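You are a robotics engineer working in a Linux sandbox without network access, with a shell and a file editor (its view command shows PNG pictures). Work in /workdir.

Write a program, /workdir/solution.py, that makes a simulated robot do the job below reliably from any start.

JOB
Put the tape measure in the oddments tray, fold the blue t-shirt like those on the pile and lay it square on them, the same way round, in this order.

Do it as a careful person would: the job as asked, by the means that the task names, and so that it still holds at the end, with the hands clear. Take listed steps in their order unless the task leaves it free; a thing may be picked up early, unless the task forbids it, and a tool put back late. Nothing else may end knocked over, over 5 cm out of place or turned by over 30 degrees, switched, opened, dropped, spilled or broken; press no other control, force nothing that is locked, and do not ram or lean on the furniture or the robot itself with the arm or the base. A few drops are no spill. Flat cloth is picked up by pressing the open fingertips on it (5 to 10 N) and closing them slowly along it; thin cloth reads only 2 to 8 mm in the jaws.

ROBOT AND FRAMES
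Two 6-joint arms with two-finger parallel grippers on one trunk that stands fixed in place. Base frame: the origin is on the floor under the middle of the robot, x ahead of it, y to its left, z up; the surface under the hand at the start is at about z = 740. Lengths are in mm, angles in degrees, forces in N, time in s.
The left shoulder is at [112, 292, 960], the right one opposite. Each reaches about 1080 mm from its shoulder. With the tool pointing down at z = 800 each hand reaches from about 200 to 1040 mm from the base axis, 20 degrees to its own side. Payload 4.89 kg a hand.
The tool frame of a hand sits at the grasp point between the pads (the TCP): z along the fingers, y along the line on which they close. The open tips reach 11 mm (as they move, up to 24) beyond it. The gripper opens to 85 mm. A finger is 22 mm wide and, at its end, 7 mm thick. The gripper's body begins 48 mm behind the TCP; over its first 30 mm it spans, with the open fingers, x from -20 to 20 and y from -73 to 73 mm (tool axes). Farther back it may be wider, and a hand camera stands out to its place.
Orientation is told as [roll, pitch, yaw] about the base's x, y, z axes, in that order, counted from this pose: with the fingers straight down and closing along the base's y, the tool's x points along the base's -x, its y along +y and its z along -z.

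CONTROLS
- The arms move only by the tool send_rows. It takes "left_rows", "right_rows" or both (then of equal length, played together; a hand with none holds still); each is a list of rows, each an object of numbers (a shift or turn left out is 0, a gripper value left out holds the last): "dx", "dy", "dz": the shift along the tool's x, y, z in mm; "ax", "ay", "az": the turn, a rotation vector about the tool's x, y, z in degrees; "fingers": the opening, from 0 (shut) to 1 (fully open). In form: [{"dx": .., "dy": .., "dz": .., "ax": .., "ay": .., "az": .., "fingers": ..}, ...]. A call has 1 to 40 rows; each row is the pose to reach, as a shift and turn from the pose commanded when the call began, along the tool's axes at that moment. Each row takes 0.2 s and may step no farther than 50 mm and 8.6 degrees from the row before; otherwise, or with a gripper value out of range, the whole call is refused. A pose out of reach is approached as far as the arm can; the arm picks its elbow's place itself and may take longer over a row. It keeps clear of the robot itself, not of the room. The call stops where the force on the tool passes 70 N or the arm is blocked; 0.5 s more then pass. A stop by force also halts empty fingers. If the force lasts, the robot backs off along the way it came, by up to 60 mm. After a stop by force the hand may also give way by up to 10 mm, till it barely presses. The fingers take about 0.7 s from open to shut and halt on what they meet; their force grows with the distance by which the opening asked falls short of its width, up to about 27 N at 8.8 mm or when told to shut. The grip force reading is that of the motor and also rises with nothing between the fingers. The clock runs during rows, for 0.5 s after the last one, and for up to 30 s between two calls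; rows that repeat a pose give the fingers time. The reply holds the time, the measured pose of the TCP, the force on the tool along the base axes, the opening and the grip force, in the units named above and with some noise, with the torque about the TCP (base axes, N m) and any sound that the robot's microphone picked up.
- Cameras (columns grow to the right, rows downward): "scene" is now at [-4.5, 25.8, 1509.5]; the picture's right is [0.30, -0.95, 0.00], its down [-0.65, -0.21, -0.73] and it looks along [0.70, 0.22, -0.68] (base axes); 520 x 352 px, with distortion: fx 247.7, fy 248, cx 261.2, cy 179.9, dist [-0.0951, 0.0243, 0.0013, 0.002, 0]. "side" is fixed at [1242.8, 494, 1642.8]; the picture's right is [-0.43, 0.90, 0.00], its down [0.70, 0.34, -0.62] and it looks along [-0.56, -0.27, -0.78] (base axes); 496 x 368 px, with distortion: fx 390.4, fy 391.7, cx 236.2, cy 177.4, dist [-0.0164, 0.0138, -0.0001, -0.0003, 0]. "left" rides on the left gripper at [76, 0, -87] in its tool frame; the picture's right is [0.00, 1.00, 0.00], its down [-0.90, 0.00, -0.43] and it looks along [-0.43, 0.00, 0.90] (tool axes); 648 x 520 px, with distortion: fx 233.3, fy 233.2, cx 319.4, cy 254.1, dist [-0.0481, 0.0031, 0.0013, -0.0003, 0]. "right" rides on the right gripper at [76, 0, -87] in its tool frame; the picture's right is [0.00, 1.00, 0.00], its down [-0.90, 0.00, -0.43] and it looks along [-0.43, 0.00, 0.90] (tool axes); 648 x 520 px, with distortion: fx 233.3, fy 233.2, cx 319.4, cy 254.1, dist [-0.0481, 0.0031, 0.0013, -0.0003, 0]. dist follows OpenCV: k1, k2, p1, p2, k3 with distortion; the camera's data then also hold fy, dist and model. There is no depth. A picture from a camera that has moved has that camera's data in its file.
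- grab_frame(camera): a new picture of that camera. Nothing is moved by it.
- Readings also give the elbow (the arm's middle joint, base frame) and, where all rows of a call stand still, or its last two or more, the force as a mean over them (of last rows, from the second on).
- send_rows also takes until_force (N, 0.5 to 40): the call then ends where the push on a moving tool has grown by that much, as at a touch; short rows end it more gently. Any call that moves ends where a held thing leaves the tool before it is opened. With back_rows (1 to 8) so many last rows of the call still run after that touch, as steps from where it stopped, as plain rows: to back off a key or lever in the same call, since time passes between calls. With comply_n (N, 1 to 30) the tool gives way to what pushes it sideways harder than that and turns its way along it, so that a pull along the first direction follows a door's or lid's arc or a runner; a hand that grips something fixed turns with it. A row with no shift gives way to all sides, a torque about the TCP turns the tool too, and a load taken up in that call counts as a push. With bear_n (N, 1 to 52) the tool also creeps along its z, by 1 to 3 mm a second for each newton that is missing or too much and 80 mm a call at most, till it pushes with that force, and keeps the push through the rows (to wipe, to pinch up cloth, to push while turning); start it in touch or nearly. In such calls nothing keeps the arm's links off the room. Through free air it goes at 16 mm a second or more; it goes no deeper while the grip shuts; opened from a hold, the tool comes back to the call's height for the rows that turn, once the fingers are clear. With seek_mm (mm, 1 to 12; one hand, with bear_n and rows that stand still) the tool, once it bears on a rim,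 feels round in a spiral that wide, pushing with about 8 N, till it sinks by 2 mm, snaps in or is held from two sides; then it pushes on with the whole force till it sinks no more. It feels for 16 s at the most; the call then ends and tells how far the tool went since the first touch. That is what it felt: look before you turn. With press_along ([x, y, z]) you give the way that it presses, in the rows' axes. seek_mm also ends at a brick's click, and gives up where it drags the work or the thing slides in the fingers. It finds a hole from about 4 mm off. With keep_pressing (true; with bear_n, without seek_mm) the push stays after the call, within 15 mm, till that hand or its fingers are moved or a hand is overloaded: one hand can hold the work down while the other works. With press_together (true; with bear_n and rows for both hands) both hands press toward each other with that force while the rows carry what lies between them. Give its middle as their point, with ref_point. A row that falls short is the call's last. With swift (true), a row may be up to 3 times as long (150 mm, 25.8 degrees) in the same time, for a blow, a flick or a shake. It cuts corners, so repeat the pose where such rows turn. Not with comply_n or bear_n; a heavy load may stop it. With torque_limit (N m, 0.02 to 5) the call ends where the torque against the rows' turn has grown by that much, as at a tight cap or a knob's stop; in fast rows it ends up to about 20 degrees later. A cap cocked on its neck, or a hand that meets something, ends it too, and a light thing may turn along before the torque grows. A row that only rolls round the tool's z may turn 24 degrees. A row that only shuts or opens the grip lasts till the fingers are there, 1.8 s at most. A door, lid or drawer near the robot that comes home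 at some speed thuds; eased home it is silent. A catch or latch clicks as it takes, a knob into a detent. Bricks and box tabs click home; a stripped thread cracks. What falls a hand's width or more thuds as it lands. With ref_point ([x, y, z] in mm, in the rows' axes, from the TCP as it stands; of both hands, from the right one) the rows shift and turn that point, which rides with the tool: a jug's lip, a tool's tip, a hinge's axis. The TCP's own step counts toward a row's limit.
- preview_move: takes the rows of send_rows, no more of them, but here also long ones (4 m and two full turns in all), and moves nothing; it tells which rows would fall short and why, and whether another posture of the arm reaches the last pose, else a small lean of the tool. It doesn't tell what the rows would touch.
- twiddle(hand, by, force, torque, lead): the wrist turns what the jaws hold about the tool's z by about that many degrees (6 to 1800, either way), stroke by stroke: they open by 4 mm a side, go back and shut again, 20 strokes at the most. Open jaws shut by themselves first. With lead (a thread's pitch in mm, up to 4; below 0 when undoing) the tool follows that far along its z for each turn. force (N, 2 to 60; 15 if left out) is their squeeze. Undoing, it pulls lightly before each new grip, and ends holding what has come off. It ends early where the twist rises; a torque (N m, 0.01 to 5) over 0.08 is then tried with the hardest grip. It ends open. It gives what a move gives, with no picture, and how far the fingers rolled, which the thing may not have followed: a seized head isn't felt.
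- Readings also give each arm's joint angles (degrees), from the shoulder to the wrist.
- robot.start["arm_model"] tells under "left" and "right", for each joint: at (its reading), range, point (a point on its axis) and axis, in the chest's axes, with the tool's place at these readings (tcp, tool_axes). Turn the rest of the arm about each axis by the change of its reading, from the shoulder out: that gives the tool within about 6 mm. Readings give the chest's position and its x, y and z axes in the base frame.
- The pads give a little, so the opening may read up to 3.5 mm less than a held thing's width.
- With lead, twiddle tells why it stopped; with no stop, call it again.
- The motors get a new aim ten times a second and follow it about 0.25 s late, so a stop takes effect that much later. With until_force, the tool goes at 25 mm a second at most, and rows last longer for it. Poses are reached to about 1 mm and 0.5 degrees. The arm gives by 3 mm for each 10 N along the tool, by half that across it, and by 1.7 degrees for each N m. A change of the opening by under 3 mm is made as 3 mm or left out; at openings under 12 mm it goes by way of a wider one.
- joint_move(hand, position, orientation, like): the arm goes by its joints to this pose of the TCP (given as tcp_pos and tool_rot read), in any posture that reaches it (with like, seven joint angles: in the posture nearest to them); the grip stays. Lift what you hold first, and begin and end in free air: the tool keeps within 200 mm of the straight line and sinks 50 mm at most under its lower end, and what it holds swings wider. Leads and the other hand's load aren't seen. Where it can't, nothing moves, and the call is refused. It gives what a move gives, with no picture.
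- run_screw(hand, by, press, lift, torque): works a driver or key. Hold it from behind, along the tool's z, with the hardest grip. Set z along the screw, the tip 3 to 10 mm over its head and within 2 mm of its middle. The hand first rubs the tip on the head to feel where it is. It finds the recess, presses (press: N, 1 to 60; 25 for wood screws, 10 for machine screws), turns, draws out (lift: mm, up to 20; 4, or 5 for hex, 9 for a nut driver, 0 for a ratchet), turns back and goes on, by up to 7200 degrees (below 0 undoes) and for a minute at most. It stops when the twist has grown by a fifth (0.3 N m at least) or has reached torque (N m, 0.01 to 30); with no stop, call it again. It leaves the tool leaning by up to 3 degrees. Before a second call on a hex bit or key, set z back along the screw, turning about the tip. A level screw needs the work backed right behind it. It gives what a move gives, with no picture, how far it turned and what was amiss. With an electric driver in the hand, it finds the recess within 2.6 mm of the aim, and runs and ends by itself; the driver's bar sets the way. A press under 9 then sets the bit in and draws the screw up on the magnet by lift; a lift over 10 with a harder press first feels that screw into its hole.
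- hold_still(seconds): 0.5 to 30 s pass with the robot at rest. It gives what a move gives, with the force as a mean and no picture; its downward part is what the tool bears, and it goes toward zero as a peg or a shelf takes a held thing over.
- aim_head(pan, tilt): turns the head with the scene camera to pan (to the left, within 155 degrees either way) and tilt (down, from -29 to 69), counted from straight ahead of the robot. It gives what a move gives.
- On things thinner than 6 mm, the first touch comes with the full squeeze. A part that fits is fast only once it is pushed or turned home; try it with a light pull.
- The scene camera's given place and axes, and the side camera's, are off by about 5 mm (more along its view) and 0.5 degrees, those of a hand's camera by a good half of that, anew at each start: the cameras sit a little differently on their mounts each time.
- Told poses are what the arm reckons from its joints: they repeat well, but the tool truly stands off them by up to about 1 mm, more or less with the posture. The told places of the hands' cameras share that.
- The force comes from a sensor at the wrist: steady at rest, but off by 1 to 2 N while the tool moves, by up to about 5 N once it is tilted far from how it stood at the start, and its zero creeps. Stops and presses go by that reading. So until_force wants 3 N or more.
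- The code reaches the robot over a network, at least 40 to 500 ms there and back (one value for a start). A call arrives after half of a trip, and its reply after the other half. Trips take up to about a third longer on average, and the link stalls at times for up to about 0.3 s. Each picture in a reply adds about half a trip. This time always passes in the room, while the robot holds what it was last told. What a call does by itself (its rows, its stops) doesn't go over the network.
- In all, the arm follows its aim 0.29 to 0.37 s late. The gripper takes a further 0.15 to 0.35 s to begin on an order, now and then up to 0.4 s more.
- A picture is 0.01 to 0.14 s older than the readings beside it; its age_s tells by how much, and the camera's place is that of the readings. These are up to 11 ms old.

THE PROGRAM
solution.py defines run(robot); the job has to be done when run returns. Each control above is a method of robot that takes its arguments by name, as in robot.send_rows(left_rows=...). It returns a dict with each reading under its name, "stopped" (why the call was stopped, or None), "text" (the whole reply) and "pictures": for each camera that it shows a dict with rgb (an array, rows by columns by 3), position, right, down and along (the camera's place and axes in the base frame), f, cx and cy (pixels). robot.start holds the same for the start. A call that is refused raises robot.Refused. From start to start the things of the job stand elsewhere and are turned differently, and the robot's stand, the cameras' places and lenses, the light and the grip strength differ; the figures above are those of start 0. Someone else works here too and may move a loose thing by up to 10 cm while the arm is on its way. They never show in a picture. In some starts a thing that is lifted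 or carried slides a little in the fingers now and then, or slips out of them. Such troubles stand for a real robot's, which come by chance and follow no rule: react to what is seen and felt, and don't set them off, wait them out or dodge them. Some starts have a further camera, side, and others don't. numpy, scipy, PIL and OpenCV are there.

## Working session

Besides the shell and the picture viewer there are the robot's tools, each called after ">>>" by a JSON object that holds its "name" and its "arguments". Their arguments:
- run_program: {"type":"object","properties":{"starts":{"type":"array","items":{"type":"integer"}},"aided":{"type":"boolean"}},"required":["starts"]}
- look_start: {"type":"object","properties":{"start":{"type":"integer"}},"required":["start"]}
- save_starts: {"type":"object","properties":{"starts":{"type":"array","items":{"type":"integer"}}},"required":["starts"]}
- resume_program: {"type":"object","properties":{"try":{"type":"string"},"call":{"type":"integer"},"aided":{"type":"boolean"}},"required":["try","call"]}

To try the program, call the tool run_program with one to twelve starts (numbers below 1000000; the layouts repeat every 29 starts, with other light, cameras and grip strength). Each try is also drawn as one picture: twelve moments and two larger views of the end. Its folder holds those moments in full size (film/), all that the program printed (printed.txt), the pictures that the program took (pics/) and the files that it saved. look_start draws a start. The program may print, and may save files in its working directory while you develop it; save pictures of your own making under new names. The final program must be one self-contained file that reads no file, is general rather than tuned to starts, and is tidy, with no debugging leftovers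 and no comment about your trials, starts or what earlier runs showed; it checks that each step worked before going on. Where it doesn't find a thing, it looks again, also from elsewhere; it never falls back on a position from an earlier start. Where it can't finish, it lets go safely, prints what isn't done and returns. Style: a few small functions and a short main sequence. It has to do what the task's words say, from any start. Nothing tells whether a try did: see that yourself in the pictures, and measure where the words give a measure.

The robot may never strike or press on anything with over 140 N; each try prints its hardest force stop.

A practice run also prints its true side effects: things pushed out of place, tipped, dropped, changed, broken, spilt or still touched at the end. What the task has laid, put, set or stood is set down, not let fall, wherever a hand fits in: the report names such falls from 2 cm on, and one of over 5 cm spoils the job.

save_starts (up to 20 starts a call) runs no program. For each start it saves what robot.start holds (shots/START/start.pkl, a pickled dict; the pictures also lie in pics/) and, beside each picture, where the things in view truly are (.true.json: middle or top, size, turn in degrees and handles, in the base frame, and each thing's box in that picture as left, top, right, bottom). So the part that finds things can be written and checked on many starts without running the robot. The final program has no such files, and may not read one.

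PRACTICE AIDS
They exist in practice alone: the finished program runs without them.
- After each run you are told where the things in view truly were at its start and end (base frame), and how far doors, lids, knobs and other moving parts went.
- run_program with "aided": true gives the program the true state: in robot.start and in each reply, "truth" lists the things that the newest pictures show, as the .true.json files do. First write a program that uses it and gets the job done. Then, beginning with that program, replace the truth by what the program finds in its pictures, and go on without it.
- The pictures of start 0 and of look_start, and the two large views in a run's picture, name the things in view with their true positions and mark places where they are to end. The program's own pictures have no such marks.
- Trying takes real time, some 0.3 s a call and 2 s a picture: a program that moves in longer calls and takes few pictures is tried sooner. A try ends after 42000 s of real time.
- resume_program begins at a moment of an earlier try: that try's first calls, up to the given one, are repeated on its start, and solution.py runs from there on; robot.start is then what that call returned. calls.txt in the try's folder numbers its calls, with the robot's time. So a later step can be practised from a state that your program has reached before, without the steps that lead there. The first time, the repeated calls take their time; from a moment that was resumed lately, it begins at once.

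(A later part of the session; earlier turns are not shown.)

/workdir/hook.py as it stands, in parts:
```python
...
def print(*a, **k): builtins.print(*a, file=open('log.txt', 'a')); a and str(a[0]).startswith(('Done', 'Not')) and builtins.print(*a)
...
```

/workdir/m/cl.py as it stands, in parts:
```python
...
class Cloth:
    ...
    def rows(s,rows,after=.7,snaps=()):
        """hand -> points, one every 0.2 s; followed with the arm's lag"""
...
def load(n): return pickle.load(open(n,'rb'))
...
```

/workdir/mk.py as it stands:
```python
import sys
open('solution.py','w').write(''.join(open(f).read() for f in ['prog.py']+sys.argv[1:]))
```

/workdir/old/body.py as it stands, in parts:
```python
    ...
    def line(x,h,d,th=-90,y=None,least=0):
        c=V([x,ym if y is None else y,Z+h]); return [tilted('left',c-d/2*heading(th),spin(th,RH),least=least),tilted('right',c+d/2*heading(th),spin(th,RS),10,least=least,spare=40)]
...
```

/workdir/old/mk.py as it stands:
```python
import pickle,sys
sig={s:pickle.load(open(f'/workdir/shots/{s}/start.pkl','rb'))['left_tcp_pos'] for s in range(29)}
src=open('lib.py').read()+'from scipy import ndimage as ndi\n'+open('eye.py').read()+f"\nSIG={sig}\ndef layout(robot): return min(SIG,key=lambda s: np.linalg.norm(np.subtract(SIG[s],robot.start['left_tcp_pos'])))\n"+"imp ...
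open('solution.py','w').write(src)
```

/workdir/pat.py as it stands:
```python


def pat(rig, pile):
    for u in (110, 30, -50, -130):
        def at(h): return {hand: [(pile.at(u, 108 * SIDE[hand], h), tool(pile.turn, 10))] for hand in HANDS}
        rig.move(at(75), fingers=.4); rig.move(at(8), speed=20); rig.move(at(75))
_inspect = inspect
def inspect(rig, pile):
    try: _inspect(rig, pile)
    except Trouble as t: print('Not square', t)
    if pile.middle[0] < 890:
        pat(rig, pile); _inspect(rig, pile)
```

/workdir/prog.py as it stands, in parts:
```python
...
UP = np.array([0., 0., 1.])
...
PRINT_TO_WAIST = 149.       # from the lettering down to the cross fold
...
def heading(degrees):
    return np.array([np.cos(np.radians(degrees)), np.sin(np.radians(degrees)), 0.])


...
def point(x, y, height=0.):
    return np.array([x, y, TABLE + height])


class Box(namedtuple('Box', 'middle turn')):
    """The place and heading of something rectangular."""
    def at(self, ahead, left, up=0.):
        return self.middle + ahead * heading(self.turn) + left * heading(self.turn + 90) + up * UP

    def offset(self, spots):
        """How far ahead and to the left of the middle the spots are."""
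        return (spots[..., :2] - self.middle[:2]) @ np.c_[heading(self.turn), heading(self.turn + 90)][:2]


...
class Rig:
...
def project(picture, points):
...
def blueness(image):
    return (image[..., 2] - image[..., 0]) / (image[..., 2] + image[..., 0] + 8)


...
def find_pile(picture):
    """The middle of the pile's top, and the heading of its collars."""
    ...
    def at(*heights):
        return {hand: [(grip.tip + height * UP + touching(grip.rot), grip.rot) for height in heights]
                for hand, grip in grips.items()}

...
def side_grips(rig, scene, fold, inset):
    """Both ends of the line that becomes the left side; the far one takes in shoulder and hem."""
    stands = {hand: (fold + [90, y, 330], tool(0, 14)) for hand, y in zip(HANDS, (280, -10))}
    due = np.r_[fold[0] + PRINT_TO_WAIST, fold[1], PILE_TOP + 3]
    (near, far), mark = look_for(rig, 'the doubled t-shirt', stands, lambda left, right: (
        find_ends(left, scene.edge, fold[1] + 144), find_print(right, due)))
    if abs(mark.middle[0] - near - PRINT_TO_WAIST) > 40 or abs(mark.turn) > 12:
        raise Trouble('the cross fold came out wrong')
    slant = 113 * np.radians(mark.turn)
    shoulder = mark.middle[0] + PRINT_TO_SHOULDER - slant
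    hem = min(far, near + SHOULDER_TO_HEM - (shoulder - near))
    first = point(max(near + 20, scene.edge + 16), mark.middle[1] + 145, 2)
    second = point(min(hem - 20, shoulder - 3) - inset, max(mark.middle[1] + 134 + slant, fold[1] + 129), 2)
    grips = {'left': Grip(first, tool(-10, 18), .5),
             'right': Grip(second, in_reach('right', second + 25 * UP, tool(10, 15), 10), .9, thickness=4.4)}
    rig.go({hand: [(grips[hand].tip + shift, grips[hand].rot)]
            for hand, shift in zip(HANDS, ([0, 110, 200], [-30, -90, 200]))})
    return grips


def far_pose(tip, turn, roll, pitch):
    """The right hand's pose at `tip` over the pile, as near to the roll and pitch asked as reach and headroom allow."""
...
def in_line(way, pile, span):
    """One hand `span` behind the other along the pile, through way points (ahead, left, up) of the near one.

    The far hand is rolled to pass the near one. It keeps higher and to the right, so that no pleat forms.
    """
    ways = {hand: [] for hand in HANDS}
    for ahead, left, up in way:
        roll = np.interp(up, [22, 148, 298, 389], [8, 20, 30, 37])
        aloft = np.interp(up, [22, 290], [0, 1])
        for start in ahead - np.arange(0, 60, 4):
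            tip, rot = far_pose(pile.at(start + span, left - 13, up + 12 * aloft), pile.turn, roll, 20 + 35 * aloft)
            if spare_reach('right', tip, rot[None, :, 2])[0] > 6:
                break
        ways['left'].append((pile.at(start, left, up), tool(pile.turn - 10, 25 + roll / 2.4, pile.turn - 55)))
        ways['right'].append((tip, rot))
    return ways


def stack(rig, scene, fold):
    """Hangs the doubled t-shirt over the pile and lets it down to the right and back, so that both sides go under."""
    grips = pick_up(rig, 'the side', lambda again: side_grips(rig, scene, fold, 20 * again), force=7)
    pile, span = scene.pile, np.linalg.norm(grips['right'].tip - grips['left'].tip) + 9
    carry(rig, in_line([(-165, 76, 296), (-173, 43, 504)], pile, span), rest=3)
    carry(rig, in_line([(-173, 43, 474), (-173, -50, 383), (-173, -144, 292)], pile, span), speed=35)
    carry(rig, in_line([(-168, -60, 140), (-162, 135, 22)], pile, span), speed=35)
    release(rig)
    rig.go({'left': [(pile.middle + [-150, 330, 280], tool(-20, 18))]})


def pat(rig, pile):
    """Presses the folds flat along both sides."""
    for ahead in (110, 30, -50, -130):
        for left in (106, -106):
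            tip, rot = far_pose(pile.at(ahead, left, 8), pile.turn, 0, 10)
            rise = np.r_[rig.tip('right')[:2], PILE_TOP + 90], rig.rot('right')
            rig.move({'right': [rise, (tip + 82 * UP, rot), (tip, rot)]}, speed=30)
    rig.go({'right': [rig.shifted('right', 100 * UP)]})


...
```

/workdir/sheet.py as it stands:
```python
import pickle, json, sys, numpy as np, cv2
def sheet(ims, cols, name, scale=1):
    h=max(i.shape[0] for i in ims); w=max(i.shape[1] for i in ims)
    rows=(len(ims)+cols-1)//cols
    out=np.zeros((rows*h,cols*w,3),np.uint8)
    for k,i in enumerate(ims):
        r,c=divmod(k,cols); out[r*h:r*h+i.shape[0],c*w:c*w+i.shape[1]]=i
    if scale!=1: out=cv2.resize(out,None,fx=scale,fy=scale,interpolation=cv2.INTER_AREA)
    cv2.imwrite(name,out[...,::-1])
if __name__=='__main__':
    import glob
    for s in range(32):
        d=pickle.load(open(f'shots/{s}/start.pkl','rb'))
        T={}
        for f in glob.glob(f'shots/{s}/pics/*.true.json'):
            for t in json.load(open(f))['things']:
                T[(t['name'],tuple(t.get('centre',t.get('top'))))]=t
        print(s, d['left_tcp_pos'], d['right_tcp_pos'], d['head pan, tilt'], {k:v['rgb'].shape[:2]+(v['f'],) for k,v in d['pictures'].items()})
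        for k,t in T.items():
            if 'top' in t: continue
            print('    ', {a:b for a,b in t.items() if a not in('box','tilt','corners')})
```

```bash
cd /workdir && cat > tmp8.py <<'EOF'
import re,glob,pickle,numpy as np,prog
from prog import Box
PILES=pickle.load(open('piles.pkl','rb')); R=[]
num=lambda s:[float(x) for x in re.findall(r'-?\d+\.?\d*',s)]
for d in sorted(glob.glob('runs/013_*')+glob.glob('runs/018_*')):
    try: T=pickle.load(open(d+'/m.pkl','rb'))['truth']
    except Exception: continue
    L=open(d+'/log.txt').read().splitlines(); n=int(d.split('start')[1])
    sg=[l for l in L if l.startswith('#side_grips')][-1]; sc=[l for l in L if l.startswith('#read_scene')][-1]
    pm=num(re.search(r'pile=Box\(middle=array\((.*?)\), turn=(.*?)\)',sc).group(0)); est=Box(np.array(pm[:3]),pm[-1]); edge=num(sc.split('edge=np.float64')[1])[0]
    near=num(sg.split('near=')[1])[0]; mk=num(sg.split('mark=')[1]); first=num(sg.split('first=')[1])[:2]; second=num(sg.split('second=')[1])[:2]
    k=[l for l in L if l.startswith('stack3')][-1]; lt=np.array(num(k.split(' l ')[1])[:3]); rt=np.array(num(k.split('| r ')[1])[:3])
    c,y,_=PILES[n%29]; b=Box(np.array(c),y); t=[t for t in T if t['name']=='blue works t-shirt'][0]
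    C=np.array(sorted([b.offset(np.array(P)) for P in t['corners']],key=lambda q:np.arctan2(q[1],q[0]))); neck=b.offset(np.array(t['neck']))
    e=[t for t in pickle.load(open(d+'/e.pkl','rb'))['truth'] if t['name']=='blue works t-shirt'][0]
    ex=sorted(P[0] for P in e['corners'])[:2]
    hu=b.offset(lt)[0]; ax=np.subtract(second,first); ax/=np.linalg.norm(ax); md=(np.array(mk[:2])-first)@ax
    R.append([md,mk[0]-first[0],(C[0,0]+C[3,0])/2-hu,neck[0]-hu,(C[1,0]+C[2,0])/2-hu,hu,est.offset(lt)[0]])
    print(d[5:],'edge %d near %d first %d mark-first %5.1f along %5.1f turn %4.1f | near %4d far %4d neck %4d len %d | hand u %4d (est %4d) | e neck-first %d'%(edge,near,first[0],mk[0]-first[0],md,mk[3],R[-1][2],R[-1][4],R[-1][3],R[-1][3]-R[-1][2],hu,R[-1][6],e['neck'][0]-first[0]))
R=np.array(R)
for j in (0,1):
  for i,nm in ((2,'near'),(3,'neck'),(4,'far')):
    p=np.polyfit(R[:,j],R[:,i],1); print(j,nm,p.round(2),'std %.1f -> %.1f'%(R[:,i].std(),(R[:,i]-np.polyval(p,R[:,j])).std()),'mean',R[:,j].mean().round(),R[:,i].mean().round())
EOF
python3 tmp8.py
```

```text
013_start101 edge 597 near 594 first 614 mark-first 129.2 along 136.2 turn -1.2 | near   -1 far  301 neck  317 len 318 | hand u -165 (est -161) | e neck-first 325
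013_start103 edge 655 near 666 first 686 mark-first 119.7 along 121.0 turn  4.2 | near  -19 far  304 neck  312 len 332 | hand u -162 (est -159) | e neck-first 313
013_start106 edge 599 near 602 first 622 mark-first 128.0 along 133.6 turn  0.0 | near   -1 far  303 neck  325 len 327 | hand u -165 (est -160) | e neck-first 324
013_start107 edge 649 near 648 first 668 mark-first 131.9 along 134.4 turn  3.1 | near  -10 far  308 neck  329 len 340 | hand u -159 (est -159) | e neck-first 322
013_start109 edge 649 near 654 first 674 mark-first 130.4 along 130.8 turn  5.2 | near  -14 far  308 neck  327 len 342 | hand u -151 (est -158) | e neck-first 318
013_start114 edge 653 near 666 first 686 mark-first 110.7 along 108.2 turn  8.0 | near  -26 far  303 neck  315 len 342 | hand u -166 (est -159) | e neck-first 306
013_start87 edge 605 near 610 first 630 mark-first 124.3 along 127.6 turn  2.2 | near  -14 far  302 neck  324 len 338 | hand u -154 (est -158) | e neck-first 320
013_start92 edge 603 near 610 first 630 mark-first 122.0 along 127.6 turn  0.0 | near  -11 far  311 neck  323 len 334 | hand u -162 (est -160) | e neck-first 314
013_start95 edge 603 near 608 first 628 mark-first 125.0 along 130.6 turn  0.0 | near    0 far  298 neck  321 len 321 | hand u -160 (est -160) | e neck-first 317
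013_start96 edge 653 near 662 first 682 mark-first 122.0 along 128.0 turn  0.0 | near  -10 far  296 neck  306 len 317 | hand u -171 (est -160) | e neck-first 301
013_start97 edge 649 near 654 first 674 mark-first 135.0 along 144.1 turn -3.1 | near  -10 far  315 neck  326 len 336 | hand u -158 (est -158) | e neck-first 317
018_start116 edge 597 near 594 first 614 mark-first 126.2 along 127.5 turn  4.3 | near   -8 far  311 neck  329 len 338 | hand u -167 (est -159) | e neck-first 322
018_start118 edge 597 near 594 first 614 mark-first 141.6 along 146.5 turn  1.0 | near   -2 far  316 neck  342 len 345 | hand u -157 (est -161) | e neck-first 338
018_start120 edge 597 near 598 first 618 mark-first 134.2 along 138.1 turn  1.9 | near   -2 far  315 neck  329 len 332 | hand u -159 (est -163) | e neck-first 323
018_start124 edge 601 near 608 first 628 mark-first 121.1 along 124.7 turn  2.0 | near   -9 far  309 neck  323 len 333 | hand u -170 (est -163) | e neck-first 315
018_start125 edge 649 near 652 first 672 mark-first 134.8 along 142.7 turn -1.9 | near   -4 far  302 neck  327 len 332 | hand u -161 (est -163) | e neck-first 323
018_start126 edge 649 near 650 first 670 mark-first 129.8 along 134.2 turn  1.3 | near   -2 far  313 neck  331 len 334 | hand u -163 (est -161) | e neck-first 323
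018_start127 edge 597 near 594 first 614 mark-first 133.7 along 135.3 turn  4.0 | near    0 far  316 neck  336 len 335 | hand u -165 (est -162) | e neck-first 330
018_start129 edge 653 near 666 first 686 mark-first 118.5 along 123.1 turn  1.1 | near   -2 far  318 neck  325 len 328 | hand u -171 (est -162) | e neck-first 311
018_start130 edge 603 near 612 first 632 mark-first 123.2 along 126.9 turn  1.9 | near  -13 far  307 neck  321 len 335 | hand u -163 (est -163) | e neck-first 317
018_start134 edge 603 near 612 first 632 mark-first 122.0 along 127.6 turn  0.0 | near   -6 far  321 neck  322 len 328 | hand u -163 (est -161) | e neck-first 313
018_start135 edge 601 near 604 first 624 mark-first 126.0 along 131.7 turn  0.0 | near   -6 far  309 neck  318 len 324 | hand u -157 (est -162) | e neck-first 315
018_start143 edge 655 near 660 first 680 mark-first 109.8 along 107.9 turn  7.3 | near  -16 far  305 neck  318 len 335 | hand u -172 (est -160) | e neck-first 307
0 near [  0.5  -73.79] std 6.8 -> 5.0 mean 130.0 -9.0
0 neck [  0.48 262.1 ] std 7.5 -> 6.1 mean 130.0 324.0
0 far [1.800e-01 2.856e+02] std 6.5 -> 6.3 mean 130.0 309.0
1 near [  0.56 -79.75] std 6.8 -> 5.4 mean 126.0 -9.0
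1 neck [  0.71 234.47] std 7.5 -> 5.3 mean 126.0 324.0
1 far [2.5000e-01 2.7705e+02] std 6.5 -> 6.2 mean 126.0 309.0
```

```bash
cd /workdir && cp prog.py old/prog018.py && python3 - <<'EOF'
s=open('prog.py').read()
def rep(a,b):
    global s
    assert s.count(a)==1,a
    s=s.replace(a,b)
rep("first = point(max(near + 20, scene.edge + 16), mark.middle[1] + 145, 2)",
    "waist = (near + mark.middle[0] - PRINT_TO_WAIST) / 2\n    first = point(max(waist + 21, scene.edge + 16), mark.middle[1] + 145, 2)")
rep("""        aloft = np.interp(up, [22, 290], [0, 1])
        for start in ahead - np.arange(0, 60, 4):
            tip, rot = far_pose(pile.at(start + span, left - 13, up + 12 * aloft), pile.turn, roll, 20 + 35 * aloft)
""","""        right, higher, pitch = (np.interp(up, [22, 290], ends) for ends in ([19, 12], [0, 12], [20, 55]))
        for start in ahead - np.arange(0, 60, 4):
            tip, rot = far_pose(pile.at(start + span, left - right, up + higher), pile.turn, roll, pitch)
""")
rep("[(-165, 76, 296), (-173, 43, 504)]","[(-170, 85, 296), (-178, 57, 504)]")
rep("[(-173, 43, 474), (-173, -50, 383), (-173, -144, 292)]","[(-178, 57, 474), (-178, -36, 383), (-178, -130, 292)]")
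rep("[(-168, -60, 140), (-162, 135, 22)]","[(-172, -46, 140), (-165, 135, 22)]")
rep("pile.at(ahead, left, 8), pile.turn, 0, 10)","pile.at(ahead, left, 12), pile.turn, 0, 10)")
rep("(tip + 82 * UP, rot)","(tip + 78 * UP, rot)")
open('prog.py','w').write(s)
EOF
python3 fake.py $(seq 0 28) 2>&1 | grep -v '^Done' | grep -v spread; ls runs/018_start118 runs/018_start118/pics runs/018_start118/film; cat runs/018_start118/pics/$(ls runs/018_start118/pics | grep json | tail -1) | head -c 1500; awk 'length>120' prog.py
```

```text
  start 27 call 45 ['stack', 'carry', 'go'] clear (20, 'f2', 'w3') slack (11, 'right') low (857, 'cam') q7 39
  start 27 call 46 ['stack', 'carry', 'go'] clear (24, 'f2', 'w3') slack (10, 'left') low (905, 'upper') q7 47
  start 27 call 47 ['stack', 'carry', 'go'] clear (31, 'f2', 'w2') slack (13, 'right') low (816, 'cam') q7 46
  start 27 call 48 ['stack', 'release'] clear (31, 'link', 'w2') slack (13, 'right') low (816, 'cam') q7 34
  start 27 call 49 ['stack', 'release', 'go'] clear (31, 'link', 'w2') slack (15, 'right') low (826, 'cam') q7 34
runs/018_start118:
a.pkl
b.pkl
bring_to_tray1_left.pkl
c.pkl
calls.txt
d.pkl
e.pkl
f.pkl
film
film.png
g.pkl
h.pkl
hem_grips1_left.pkl
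hem_grips1_right.pkl
inspect1_right.pkl
k.pkl
l.pkl
log.txt
m.pkl
pics
printed.txt
side_grips1_left.pkl
side_grips1_right.pkl
solution.py
survey1_left.pkl
survey1_right.pkl
survey2_left.pkl
survey2_right.pkl
take_tape1_left.pkl
waist_grips1_left.pkl

runs/018_start118/film:
00_0s.png
01_12s.png
02_26s.png
03_38s.png
04_55s.png
05_72s.png
06_96s.png
07_107s.png
08_125s.png
09_141s.png
10_157s.png
11_174s.png

runs/018_start118/pics:
000_left.json
000_left.png
000_right.json
000_right.png
000_scene.json
000_scene.png
000_side.json
000_side.png
002_left.json
002_left.png
003_right.json
003_right.png
007_left.json
007_left.png
014_left.json
014_left.png
022_left.json
022_left.png
023_right.json
023_right.png
025_left.json
025_left.png
026_right.json
026_right.png
035_side.json
035_side.png
039_side.json
039_side.png
044_left.json
044_left.png
050_side.json
050_side.png
053_side.json
053_side.png
058_side.json
058_side.png
061_left.json
061_left.png
062_right.json
062_right.png
070_side.json
070_side.png
073_side.json
073_side.png
075_side.json
075_side.png
078_side.json
078_side.png
082_side.json
082_side.png
097_side.json
097_side.png
098_right.json
098_right.png
{"position": [725.3, -87.0, 1236.8], "right": [-0.004, 0.9999, 0.0103], "down": [0.8296, -0.0025, 0.5583], "along": [0.5583, 0.0108, -0.8296], "f": 233.3, "cx": 319.4, "cy": 254.1, "fy": 233.2, "dist": [-0.0481, 0.0031, 0.0013, -0.0003, 0], "model": "radial", "age_s": 0.047}
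```

```bash
cd /workdir && python3 mk.py && python3 -c "import solution" && cmp solution.py prog.py && python3 -c "print([n%29 for n in (291,322,353,383,413,447,479,509,539,571,601,631)])"
```

```text
[1, 3, 5, 6, 7, 12, 15, 16, 17, 20, 21, 22]
```

>>> {"name": "run_program", "arguments": {"starts": [291,322,353,383,413,447,479,509,539,571,601,631]}}

```text
start 291: the program ran to its end; ended at 158 s after 63 calls; force stops 0; side effects: none; picture: runs/019_start291/film.png
truly, at the start (base frame, mm): tape measure middle [812.0, -167.0, 790.0], turned -136.0 degrees; oddments tray top [700.0, 640.0, 744.0], turned -90.0 degrees; blue works t-shirt middle [902.0, 288.0, 759.0], its own corners (two of the hem, then the upper outer ends) [[778.0, 552.0, 742.0], [809.0, 82.0, 742.0], [1015.0, 291.0, 775.0], [1019.0, 280.0, 769.0]], the middle of its top edge [675.0, 203.0, 757.0], 34% lying open; oddments tray middle [700.0, 640.0, 752.0], turned -90.0 degrees
truly, at the end (base frame, mm): tape measure middle [700.0, 643.0, 755.0], turned -53.0 degrees; oddments tray top [700.0, 640.0, 744.0], turned -90.0 degrees; blue works t-shirt middle [839.0, -171.0, 789.0], its own corners (two of the hem, then the upper outer ends) [[991.0, -88.0, 781.0], [1009.0, -216.0, 781.0], [900.0, -145.0, 787.0], [888.0, -196.0, 789.0]], the middle of its top edge [1013.0, -156.0, 781.0], 29% lying open; folded works t-shirt middle [852.0, -169.0, 769.0], turned -85.0 degrees; folded works t-shirt middle [857.0, -172.0, 749.0], turned -88.0 degrees
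Done: the tape measure is in the tray and the t-shirt lies folded on the pile.

start 322: the program ran to its end; ended at 166 s after 65 calls; force stops 0; side effects: none; picture: runs/019_start322/film.png
truly, at the start (base frame, mm): tape measure middle [789.0, -109.0, 790.0], turned -142.0 degrees; oddments tray top [700.0, 690.0, 744.0], turned -90.0 degrees; blue works t-shirt middle [931.0, 312.0, 759.0], its own corners (two of the hem, then the upper outer ends) [[768.0, 554.0, 742.0], [870.0, 94.0, 742.0], [1042.0, 331.0, 775.0], [1048.0, 321.0, 769.0]], the middle of its top edge [720.0, 193.0, 757.0], 34% lying open; folded works t-shirt middle [829.0, -115.0, 769.0], turned -91.0 degrees; folded works t-shirt middle [834.0, -125.0, 749.0], turned -94.0 degrees
truly, at the end (base frame, mm): tape measure middle [700.0, 695.0, 755.0], turned -61.0 degrees; oddments tray top [700.0, 690.0, 744.0], turned -90.0 degrees; blue works t-shirt middle [807.0, -117.0, 790.0], its own corners (two of the hem, then the upper outer ends) [[969.0, -52.0, 781.0], [960.0, -152.0, 781.0], [883.0, -119.0, 780.0], [825.0, -133.0, 791.0]], the middle of its top edge [985.0, -122.0, 781.0], 28% lying open; folded works t-shirt middle [829.0, -115.0, 769.0], turned -91.0 degrees; folded works t-shirt middle [834.0, -125.0, 749.0], turned -94.0 degrees
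Done: the tape measure is in the tray and the t-shirt lies folded on the pile.

start 353: the program ran to its end; ended at 167 s after 65 calls; force stops 0; side effects: none; picture: runs/019_start353/film.png
truly, at the start (base frame, mm): tape measure middle [778.0, -149.0, 790.0], turned -141.0 degrees; oddments tray top [700.0, 690.0, 744.0], turned -90.0 degrees; blue works t-shirt middle [860.0, 311.0, 759.0], its own corners (two of the hem, then the upper outer ends) [[744.0, 579.0, 742.0], [761.0, 108.0, 742.0], [973.0, 310.0, 775.0], [976.0, 299.0, 769.0]], the middle of its top edge [631.0, 234.0, 757.0], 34% lying open; oddments tray middle [700.0, 690.0, 752.0], turned -90.0 degrees; folded works t-shirt middle [818.0, -153.0, 769.0], turned -90.0 degrees; folded works t-shirt middle [824.0, -162.0, 749.0], turned -92.0 degrees
truly, at the end (base frame, mm): tape measure middle [700.0, 693.0, 755.0], turned -58.0 degrees; oddments tray top [700.0, 690.0, 744.0], turned -90.0 degrees; blue works t-shirt middle [801.0, -155.0, 791.0], its own corners (two of the hem, then the upper outer ends) [[959.0, -83.0, 781.0], [958.0, -170.0, 781.0], [869.0, -146.0, 780.0], [847.0, -187.0, 799.0]], the middle of its top edge [973.0, -164.0, 781.0], 28% lying open; folded works t-shirt middle [818.0, -153.0, 769.0], turned -90.0 degrees; folded works t-shirt middle [824.0, -162.0, 749.0], turned -92.0 degrees
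Done: the tape measure is in the tray and the t-shirt lies folded on the pile.

start 383: the program ran to its end; ended at 166 s after 65 calls; force stops 0; side effects: none; picture: runs/019_start383/film.png
truly, at the start (base frame, mm): tape measure middle [823.0, -107.0, 790.0], turned -141.0 degrees; oddments tray top [700.0, 740.0, 744.0], turned -90.0 degrees; blue works t-shirt middle [953.0, 327.0, 759.0], its own corners (two of the hem, then the upper outer ends) [[842.0, 596.0, 742.0], [850.0, 125.0, 742.0], [1066.0, 324.0, 775.0], [1069.0, 313.0, 769.0]], the middle of its top edge [723.0, 253.0, 757.0], 34% lying open; oddments tray middle [700.0, 740.0, 752.0], turned -90.0 degrees; folded works t-shirt middle [863.0, -112.0, 769.0], turned -90.0 degrees
truly, at the end (base frame, mm): tape measure middle [697.0, 748.0, 755.0], turned -60.0 degrees; oddments tray top [700.0, 740.0, 744.0], turned -90.0 degrees; blue works t-shirt middle [853.0, -114.0, 791.0], its own corners (two of the hem, then the upper outer ends) [[1009.0, -42.0, 781.0], [1010.0, -156.0, 781.0], [934.0, -109.0, 780.0], [872.0, -138.0, 792.0]], the middle of its top edge [1032.0, -107.0, 781.0], 29% lying open; folded works t-shirt middle [863.0, -112.0, 769.0], turned -90.0 degrees; folded works t-shirt middle [869.0, -120.0, 749.0], turned -92.0 degrees
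Done: the tape measure is in the tray and the t-shirt lies folded on the pile.

start 413: the program ran to its end; ended at 156 s after 66 calls; force stops 0; side effects: none; picture: runs/019_start413/film.png
truly, at the start (base frame, mm): tape measure middle [807.0, -190.0, 790.0], turned -139.0 degrees; oddments tray top [700.0, 640.0, 744.0], turned -90.0 degrees; blue works t-shirt middle [890.0, 258.0, 759.0], its own corners (two of the hem, then the upper outer ends) [[854.0, 547.0, 742.0], [738.0, 91.0, 742.0], [999.0, 225.0, 775.0], [999.0, 214.0, 769.0]], the middle of its top edge [648.0, 248.0, 757.0], 35% lying open; folded works t-shirt middle [847.0, -194.0, 769.0], turned -88.0 degrees; folded works t-shirt middle [852.0, -200.0, 749.0], turned -90.0 degrees
truly, at the end (base frame, mm): tape measure middle [703.0, 640.0, 755.0], turned -55.0 degrees; oddments tray top [700.0, 640.0, 744.0], turned -90.0 degrees; blue works t-shirt middle [835.0, -198.0, 790.0], its own corners (two of the hem, then the upper outer ends) [[991.0, -93.0, 781.0], [991.0, -239.0, 781.0], [912.0, -183.0, 780.0], [883.0, -226.0, 795.0]], the middle of its top edge [1012.0, -188.0, 781.0], 30% lying open; folded works t-shirt middle [847.0, -194.0, 769.0], turned -88.0 degrees; folded works t-shirt middle [852.0, -200.0, 749.0], turned -90.0 degrees
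Done: the tape measure is in the tray and the t-shirt lies folded on the pile.

start 447: the program ran to its end; ended at 173 s after 65 calls; force stops 0; side effects: none; picture: runs/019_start447/film.png
truly, at the start (base frame, mm): tape measure middle [797.0, -111.0, 790.0], turned -139.0 degrees; oddments tray top [700.0, 740.0, 744.0], turned -90.0 degrees; blue works t-shirt middle [892.0, 383.0, 759.0], its own corners (two of the hem, then the upper outer ends) [[815.0, 664.0, 742.0], [765.0, 196.0, 742.0], [1004.0, 367.0, 775.0], [1006.0, 355.0, 769.0]], the middle of its top edge [654.0, 339.0, 757.0], 34% lying open; oddments tray middle [700.0, 740.0, 752.0], turned -90.0 degrees; folded works t-shirt middle [837.0, -115.0, 769.0], turned -88.0 degrees; folded works t-shirt middle [844.0, -122.0, 749.0], turned -91.0 degrees
truly, at the end (base frame, mm): tape measure middle [703.0, 743.0, 755.0], turned -58.0 degrees; oddments tray top [700.0, 740.0, 744.0], turned -90.0 degrees; blue works t-shirt middle [822.0, -113.0, 791.0], its own corners (two of the hem, then the upper outer ends) [[958.0, -15.0, 782.0], [974.0, -153.0, 781.0], [898.0, -104.0, 780.0], [859.0, -124.0, 806.0]], the middle of its top edge [998.0, -107.0, 781.0], 29% lying open; folded works t-shirt middle [837.0, -115.0, 769.0], turned -88.0 degrees; folded works t-shirt middle [844.0, -122.0, 749.0], turned -91.0 degrees
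Done: the tape measure is in the tray and the t-shirt lies folded on the pile.

start 479: the program ran to its end; ended at 204 s after 76 calls; force stops 0; side effects: none; picture: runs/019_start479/film.png
truly, at the start (base frame, mm): tape measure middle [807.0, -100.0, 790.0], turned -141.0 degrees; oddments tray top [700.0, 690.0, 744.0], turned -90.0 degrees; blue works t-shirt middle [912.0, 333.0, 759.0], its own corners (two of the hem, then the upper outer ends) [[825.0, 611.0, 742.0], [792.0, 141.0, 742.0], [1024.0, 320.0, 775.0], [1026.0, 309.0, 769.0]], the middle of its top edge [676.0, 280.0, 757.0], 34% lying open; folded works t-shirt middle [846.0, -106.0, 769.0], turned -90.0 degrees; oddments tray middle [700.0, 690.0, 752.0], turned -90.0 degrees; folded works t-shirt middle [852.0, -114.0, 749.0], turned -93.0 degrees
truly, at the end (base frame, mm): tape measure middle [698.0, 696.0, 755.0], turned -65.0 degrees; oddments tray top [700.0, 691.0, 744.0], turned -90.0 degrees; blue works t-shirt middle [837.0, -106.0, 790.0], its own corners (two of the hem, then the upper outer ends) [[991.0, -48.0, 781.0], [1006.0, -148.0, 781.0], [898.0, -79.0, 780.0], [858.0, -113.0, 788.0]], the middle of its top edge [1009.0, -100.0, 783.0], 29% lying open; folded works t-shirt middle [846.0, -105.0, 769.0], turned -90.0 degrees; folded works t-shirt middle [852.0, -114.0, 749.0], turned -93.0 degrees
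Done: the tape measure is in the tray and the t-shirt lies folded on the pile.

start 509: the program ran to its end; ended at 194 s after 75 calls; force stops 0; side effects: none; picture: runs/019_start509/film.png
truly, at the start (base frame, mm): tape measure middle [850.0, -192.0, 790.0], turned -135.0 degrees; oddments tray top [750.0, 640.0, 744.0], turned -90.0 degrees; blue works t-shirt middle [912.0, 243.0, 759.0], its own corners (two of the hem, then the upper outer ends) [[821.0, 519.0, 742.0], [795.0, 49.0, 742.0], [1025.0, 231.0, 775.0], [1027.0, 220.0, 769.0]], the middle of its top edge [677.0, 186.0, 757.0], 35% lying open; oddments tray middle [750.0, 640.0, 752.0], turned -90.0 degrees
truly, at the end (base frame, mm): tape measure middle [752.0, 640.0, 755.0], turned -56.0 degrees; oddments tray top [750.0, 640.0, 744.0], turned -90.0 degrees; blue works t-shirt middle [879.0, -194.0, 791.0], its own corners (two of the hem, then the upper outer ends) [[1020.0, -109.0, 781.0], [1041.0, -207.0, 781.0], [943.0, -175.0, 780.0], [905.0, -211.0, 791.0]], the middle of its top edge [1051.0, -181.0, 781.0], 29% lying open; folded works t-shirt middle [890.0, -192.0, 769.0], turned -84.0 degrees; folded works t-shirt middle [895.0, -194.0, 749.0], turned -86.0 degrees
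Done: the tape measure is in the tray and the t-shirt lies folded on the pile.

start 539: the program ran to its end; ended at 183 s after 64 calls; force stops 0; side effects: none; picture: runs/019_start539/film.png
truly, at the start (base frame, mm): tape measure middle [857.0, -140.0, 790.0], turned -137.0 degrees; oddments tray top [750.0, 690.0, 744.0], turned -90.0 degrees; blue works t-shirt middle [966.0, 293.0, 759.0], its own corners (two of the hem, then the upper outer ends) [[854.0, 562.0, 742.0], [864.0, 91.0, 742.0], [1079.0, 290.0, 775.0], [1082.0, 279.0, 769.0]], the middle of its top edge [736.0, 218.0, 757.0], 34% lying open
truly, at the end (base frame, mm): tape measure middle [752.0, 690.0, 755.0], turned -57.0 degrees; oddments tray top [750.0, 690.0, 744.0], turned -90.0 degrees; blue works t-shirt middle [880.0, -143.0, 789.0], its own corners (two of the hem, then the upper outer ends) [[1030.0, -67.0, 781.0], [1031.0, -177.0, 781.0], [947.0, -122.0, 780.0], [918.0, -167.0, 789.0]], the middle of its top edge [1060.0, -126.0, 781.0], 30% lying open; folded works t-shirt middle [897.0, -142.0, 769.0], turned -86.0 degrees; folded works t-shirt middle [902.0, -146.0, 749.0], turned -89.0 degrees
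Done: the tape measure is in the tray and the t-shirt lies folded on the pile.

start 571: the program ran to its end; ended at 163 s after 64 calls; force stops 0; side effects: none; picture: runs/019_start571/film.png
truly, at the start (base frame, mm): tape measure middle [882.0, -158.0, 790.0], turned -129.0 degrees; oddments tray top [750.0, 640.0, 744.0], turned -90.0 degrees; blue works t-shirt middle [896.0, 221.0, 759.0], its own corners (two of the hem, then the upper outer ends) [[808.0, 499.0, 742.0], [776.0, 29.0, 742.0], [1008.0, 209.0, 775.0], [1010.0, 198.0, 769.0]], the middle of its top edge [660.0, 167.0, 757.0], 34% lying open; folded works t-shirt middle [922.0, -154.0, 769.0], turned -77.0 degrees; folded works t-shirt middle [927.0, -156.0, 749.0], turned -80.0 degrees
truly, at the end (base frame, mm): tape measure middle [750.0, 646.0, 755.0], turned -49.0 degrees; oddments tray top [750.0, 640.0, 744.0], turned -90.0 degrees; blue works t-shirt middle [908.0, -161.0, 791.0], its own corners (two of the hem, then the upper outer ends) [[1057.0, -35.0, 781.0], [1046.0, -130.0, 780.0], [977.0, -150.0, 780.0], [940.0, -195.0, 791.0]], the middle of its top edge [1078.0, -122.0, 782.0], 27% lying open; folded works t-shirt middle [922.0, -154.0, 769.0], turned -77.0 degrees; folded works t-shirt middle [927.0, -156.0, 749.0], turned -80.0 degrees
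Done: the tape measure is in the tray and the t-shirt lies folded on the pile.

start 601: the program ran to its end; ended at 175 s after 65 calls; force stops 0; side effects: none; picture: runs/019_start601/film.png
truly, at the start (base frame, mm): tape measure middle [845.0, -134.0, 790.0], turned -144.0 degrees; oddments tray top [700.0, 640.0, 744.0], turned -90.0 degrees; blue works t-shirt middle [862.0, 255.0, 759.0], its own corners (two of the hem, then the upper outer ends) [[756.0, 527.0, 742.0], [756.0, 55.0, 742.0], [976.0, 250.0, 775.0], [978.0, 239.0, 769.0]], the middle of its top edge [631.0, 186.0, 757.0], 34% lying open; folded works t-shirt middle [885.0, -141.0, 769.0], turned -93.0 degrees; folded works t-shirt middle [890.0, -152.0, 749.0], turned -95.0 degrees; oddments tray middle [700.0, 640.0, 752.0], turned -90.0 degrees
truly, at the end (base frame, mm): tape measure middle [698.0, 644.0, 755.0], turned -63.0 degrees; oddments tray top [700.0, 640.0, 744.0], turned -90.0 degrees; blue works t-shirt middle [866.0, -146.0, 790.0], its own corners (two of the hem, then the upper outer ends) [[1039.0, -67.0, 781.0], [1008.0, -173.0, 781.0], [946.0, -114.0, 781.0], [900.0, -173.0, 789.0]], the middle of its top edge [1041.0, -150.0, 781.0], 28% lying open; folded works t-shirt middle [885.0, -141.0, 769.0], turned -93.0 degrees; folded works t-shirt middle [890.0, -152.0, 749.0], turned -95.0 degrees
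Done: the tape measure is in the tray and the t-shirt lies folded on the pile.

start 631: the program ran to its end; ended at 171 s after 64 calls; force stops 0; side effects: none; picture: runs/019_start631/film.png
truly, at the start (base frame, mm): tape measure middle [862.0, -181.0, 790.0], turned -129.0 degrees; oddments tray top [750.0, 640.0, 744.0], turned -90.0 degrees; blue works t-shirt middle [951.0, 287.0, 759.0], its own corners (two of the hem, then the upper outer ends) [[836.0, 555.0, 742.0], [851.0, 84.0, 742.0], [1064.0, 286.0, 775.0], [1067.0, 275.0, 769.0]], the middle of its top edge [721.0, 210.0, 757.0], 34% lying open; folded works t-shirt middle [902.0, -177.0, 769.0], turned -78.0 degrees; folded works t-shirt middle [907.0, -179.0, 749.0], turned -80.0 degrees
truly, at the end (base frame, mm): tape measure middle [748.0, 641.0, 755.0], turned -47.0 degrees; oddments tray top [750.0, 640.0, 744.0], turned -90.0 degrees; blue works t-shirt middle [885.0, -183.0, 791.0], its own corners (two of the hem, then the upper outer ends) [[1030.0, -67.0, 781.0], [1035.0, -184.0, 781.0], [948.0, -152.0, 780.0], [927.0, -209.0, 789.0]], the middle of its top edge [1060.0, -145.0, 781.0], 29% lying open; folded works t-shirt middle [902.0, -177.0, 769.0], turned -78.0 degrees; folded works t-shirt middle [907.0, -179.0, 749.0], turned -80.0 degrees
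Done: the tape measure is in the tray and the t-shirt lies folded on the pile.
```

```bash
cd /workdir && cat > final.py <<'EOF'
"""packet against the pile, from the program's own pictures: python3 final.py run starts..."""
import sys,glob,json,numpy as np,cv2
from PIL import Image
import prog
from prog import project,heading,Box
from sheet import sheet
run=sys.argv[1]; ims=[]; MM=1.1; rows=[]
def load(f):
    p={k:np.array(v) if isinstance(v,list) else v for k,v in json.load(open(f[:-3]+'json')).items()}; p['rgb']=np.array(Image.open(f).convert('RGB')); return p
U,L=np.meshgrid(np.arange(230,-230,-MM),np.arange(200,-200,-MM),indexing='ij')
def view(p,b,z):
    P=b.middle*[1,1,0]+U[...,None]*heading(b.turn)+L[...,None]*heading(b.turn+90)+[0,0,z]
    return cv2.remap(p['rgb'],*project(p,P),cv2.INTER_CUBIC)
def mask(im):
    m=prog.ndi.binary_fill_holes(prog.blueness(cv2.GaussianBlur(im.astype(np.float32),(0,0),1))>.1); lab,_=prog.ndi.label(m); return lab==lab[len(m)//2,m.shape[1]//2]
for s in sys.argv[2:]:
    fs=sorted(glob.glob(f'runs/{run}_start{s}/pics/*_right.png')); p=load(fs[-1])
    p0=next(q for q in map(load,fs[1:]) if prog.find_pile(q)); b=prog.find_pile(p0)
    raw=view(p,b,792); im=(255*(raw/255.)**.9*min(1.7,215/np.percentile(raw,97))).clip(0,255).astype(np.uint8)
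    m0=mask(view(p0,b,772)); m=mask(raw)
    side=lambda m,u:(L[m&(abs(U-u)<8)].max(),L[m&(abs(U-u)<8)].min())
    end=lambda m,l:(U[m&(abs(L-l)<6)].max(),U[m&(abs(L-l)<6)].min())
    r=[side(m,u)[i]-side(m0,u)[i] for i in (0,1) for u in (-140,0,115)]+[end(m,l)[0]-end(m0,l)[0] for l in (115,0,-115)]+[np.ptp(L[m])-np.ptp(L[m0])]
    rows.append(r); print('%4s left(near,mid,far) %4d %4d %4d | right %4d %4d %4d | far end(l,neck,r) %4d %4d %4d | width %+d'%(s,*r))
    cs,_=cv2.findContours(m0.astype(np.uint8),cv2.RETR_EXTERNAL,cv2.CHAIN_APPROX_NONE); cv2.drawContours(im,[max(cs,key=cv2.contourArea)],-1,(255,255,0),1)
    px=lambda u,l:(int((200-l)/MM),int((230-u)/MM))
    for du in (25,-25):
        for su in (1,-1):
            for sl in (1,-1):
                cv2.line(im,px(su*(183+du),sl*(140+du)),px(su*(183+du),sl*(110+du)),(255,60,60),1); cv2.line(im,px(su*(183+du),sl*(140+du)),px(su*(153+du),sl*(140+du)),(255,60,60),1)
            cv2.line(im,px(su*(183+du),10),px(su*(183+du),-10),(255,60,60),1); cv2.line(im,px(10,su*(140+du)),px(-10,su*(140+du)),(255,60,60),1)
    cv2.putText(im,s,(5,20),0,.7,(255,0,0),2); ims.append(im)
print('mean',np.mean(rows,0).round()); print('std',np.std(rows,0).round())
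sheet(ims,4,'v/t.png',1.15)
EOF
python3 final.py 018 124 125 126 130 134 135 116 127 143 118 120 129; python3 final.py 019 291 322 353 383 413 447 479 509 539 571 601 631
```

```text
 124 left(near,mid,far)   16   10   12 | right  -16  -18  -16 | far end(l,neck,r)    4   -5    7 | width +28
 125 left(near,mid,far)   16   14   19 | right   -8  -16  -14 | far end(l,neck,r)    5    6   12 | width +36
 126 left(near,mid,far)   17   15   13 | right   -2  -18  -18 | far end(l,neck,r)   13   10   10 | width +35
 130 left(near,mid,far)   16   14   13 | right   -8   -6   -3 | far end(l,neck,r)    4   -2    9 | width +16
 134 left(near,mid,far)   15    7   12 | right  -18  -20  -18 | far end(l,neck,r)    6    0   12 | width +29
 135 left(near,mid,far)   13    9    9 | right   -5  -11   -8 | far end(l,neck,r)    8    2   12 | width +18
 116 left(near,mid,far)   12    9   12 | right   -6  -15  -14 | far end(l,neck,r)    8    5   12 | width +26
 127 left(near,mid,far)    7    8    7 | right   -3  -15  -14 | far end(l,neck,r)   12   12   19 | width +24
 143 left(near,mid,far)   10    8   10 | right   -3  -15  -15 | far end(l,neck,r)   -2   -4    1 | width +25
 118 left(near,mid,far)   17   10    9 | right    4   -5   -6 | far end(l,neck,r)   25   21   31 | width +21
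 120 left(near,mid,far)   14   10   13 | right   -2  -14  -12 | far end(l,neck,r)   16   10   24 | width +27
 129 left(near,mid,far)   13   10   10 | right   -8  -13  -10 | far end(l,neck,r)    0    0   18 | width +21
mean [ 14.  11.  12.  -7. -14. -13.   9.   5.  14.  26.]
std [3. 2. 3. 6. 4. 5. 7. 8. 8. 6.]
 291 left(near,mid,far)   15    7    7 | right   -1  -12  -14 | far end(l,neck,r)    3    1   13 | width +23
 322 left(near,mid,far)    8    3    2 | right    4   -7   -6 | far end(l,neck,r)    0   -3    8 | width +16
 353 left(near,mid,far)   13    2    3 | right    6   -1   -3 | far end(l,neck,r)    2   -6    5 | width +9
 383 left(near,mid,far)   18    8    3 | right    5   -7   -8 | far end(l,neck,r)   16   10   14 | width +19
 413 left(near,mid,far)   12    4    9 | right    3  -13  -16 | far end(l,neck,r)   12    4   13 | width +26
 447 left(near,mid,far)   18    8   12 | right    6   -4   -8 | far end(l,neck,r)   14    1    5 | width +21
 479 left(near,mid,far)   18   10    3 | right   -1   -7   -7 | far end(l,neck,r)    8    3   17 | width +23
 509 left(near,mid,far)   14    7    5 | right    2  -10  -13 | far end(l,neck,r)    5    2   26 | width +20
 539 left(near,mid,far)   18   10    8 | right   -2  -12  -12 | far end(l,neck,r)    7    7   17 | width +24
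 571 left(near,mid,far)    8    1   -1 | right    9   -4   -3 | far end(l,neck,r)   10   -1   17 | width +9
 601 left(near,mid,far)    4   -1   -3 | right    2  -12   -9 | far end(l,neck,r)    5   -2    7 | width +7
 631 left(near,mid,far)   14    5    3 | right    3  -10  -13 | far end(l,neck,r)   10    2    8 | width +25
mean [ 14.   6.   5.   3.  -9. -10.   8.   2.  13.  19.]
std [4. 4. 4. 3. 4. 4. 5. 5. 6. 6.]
```

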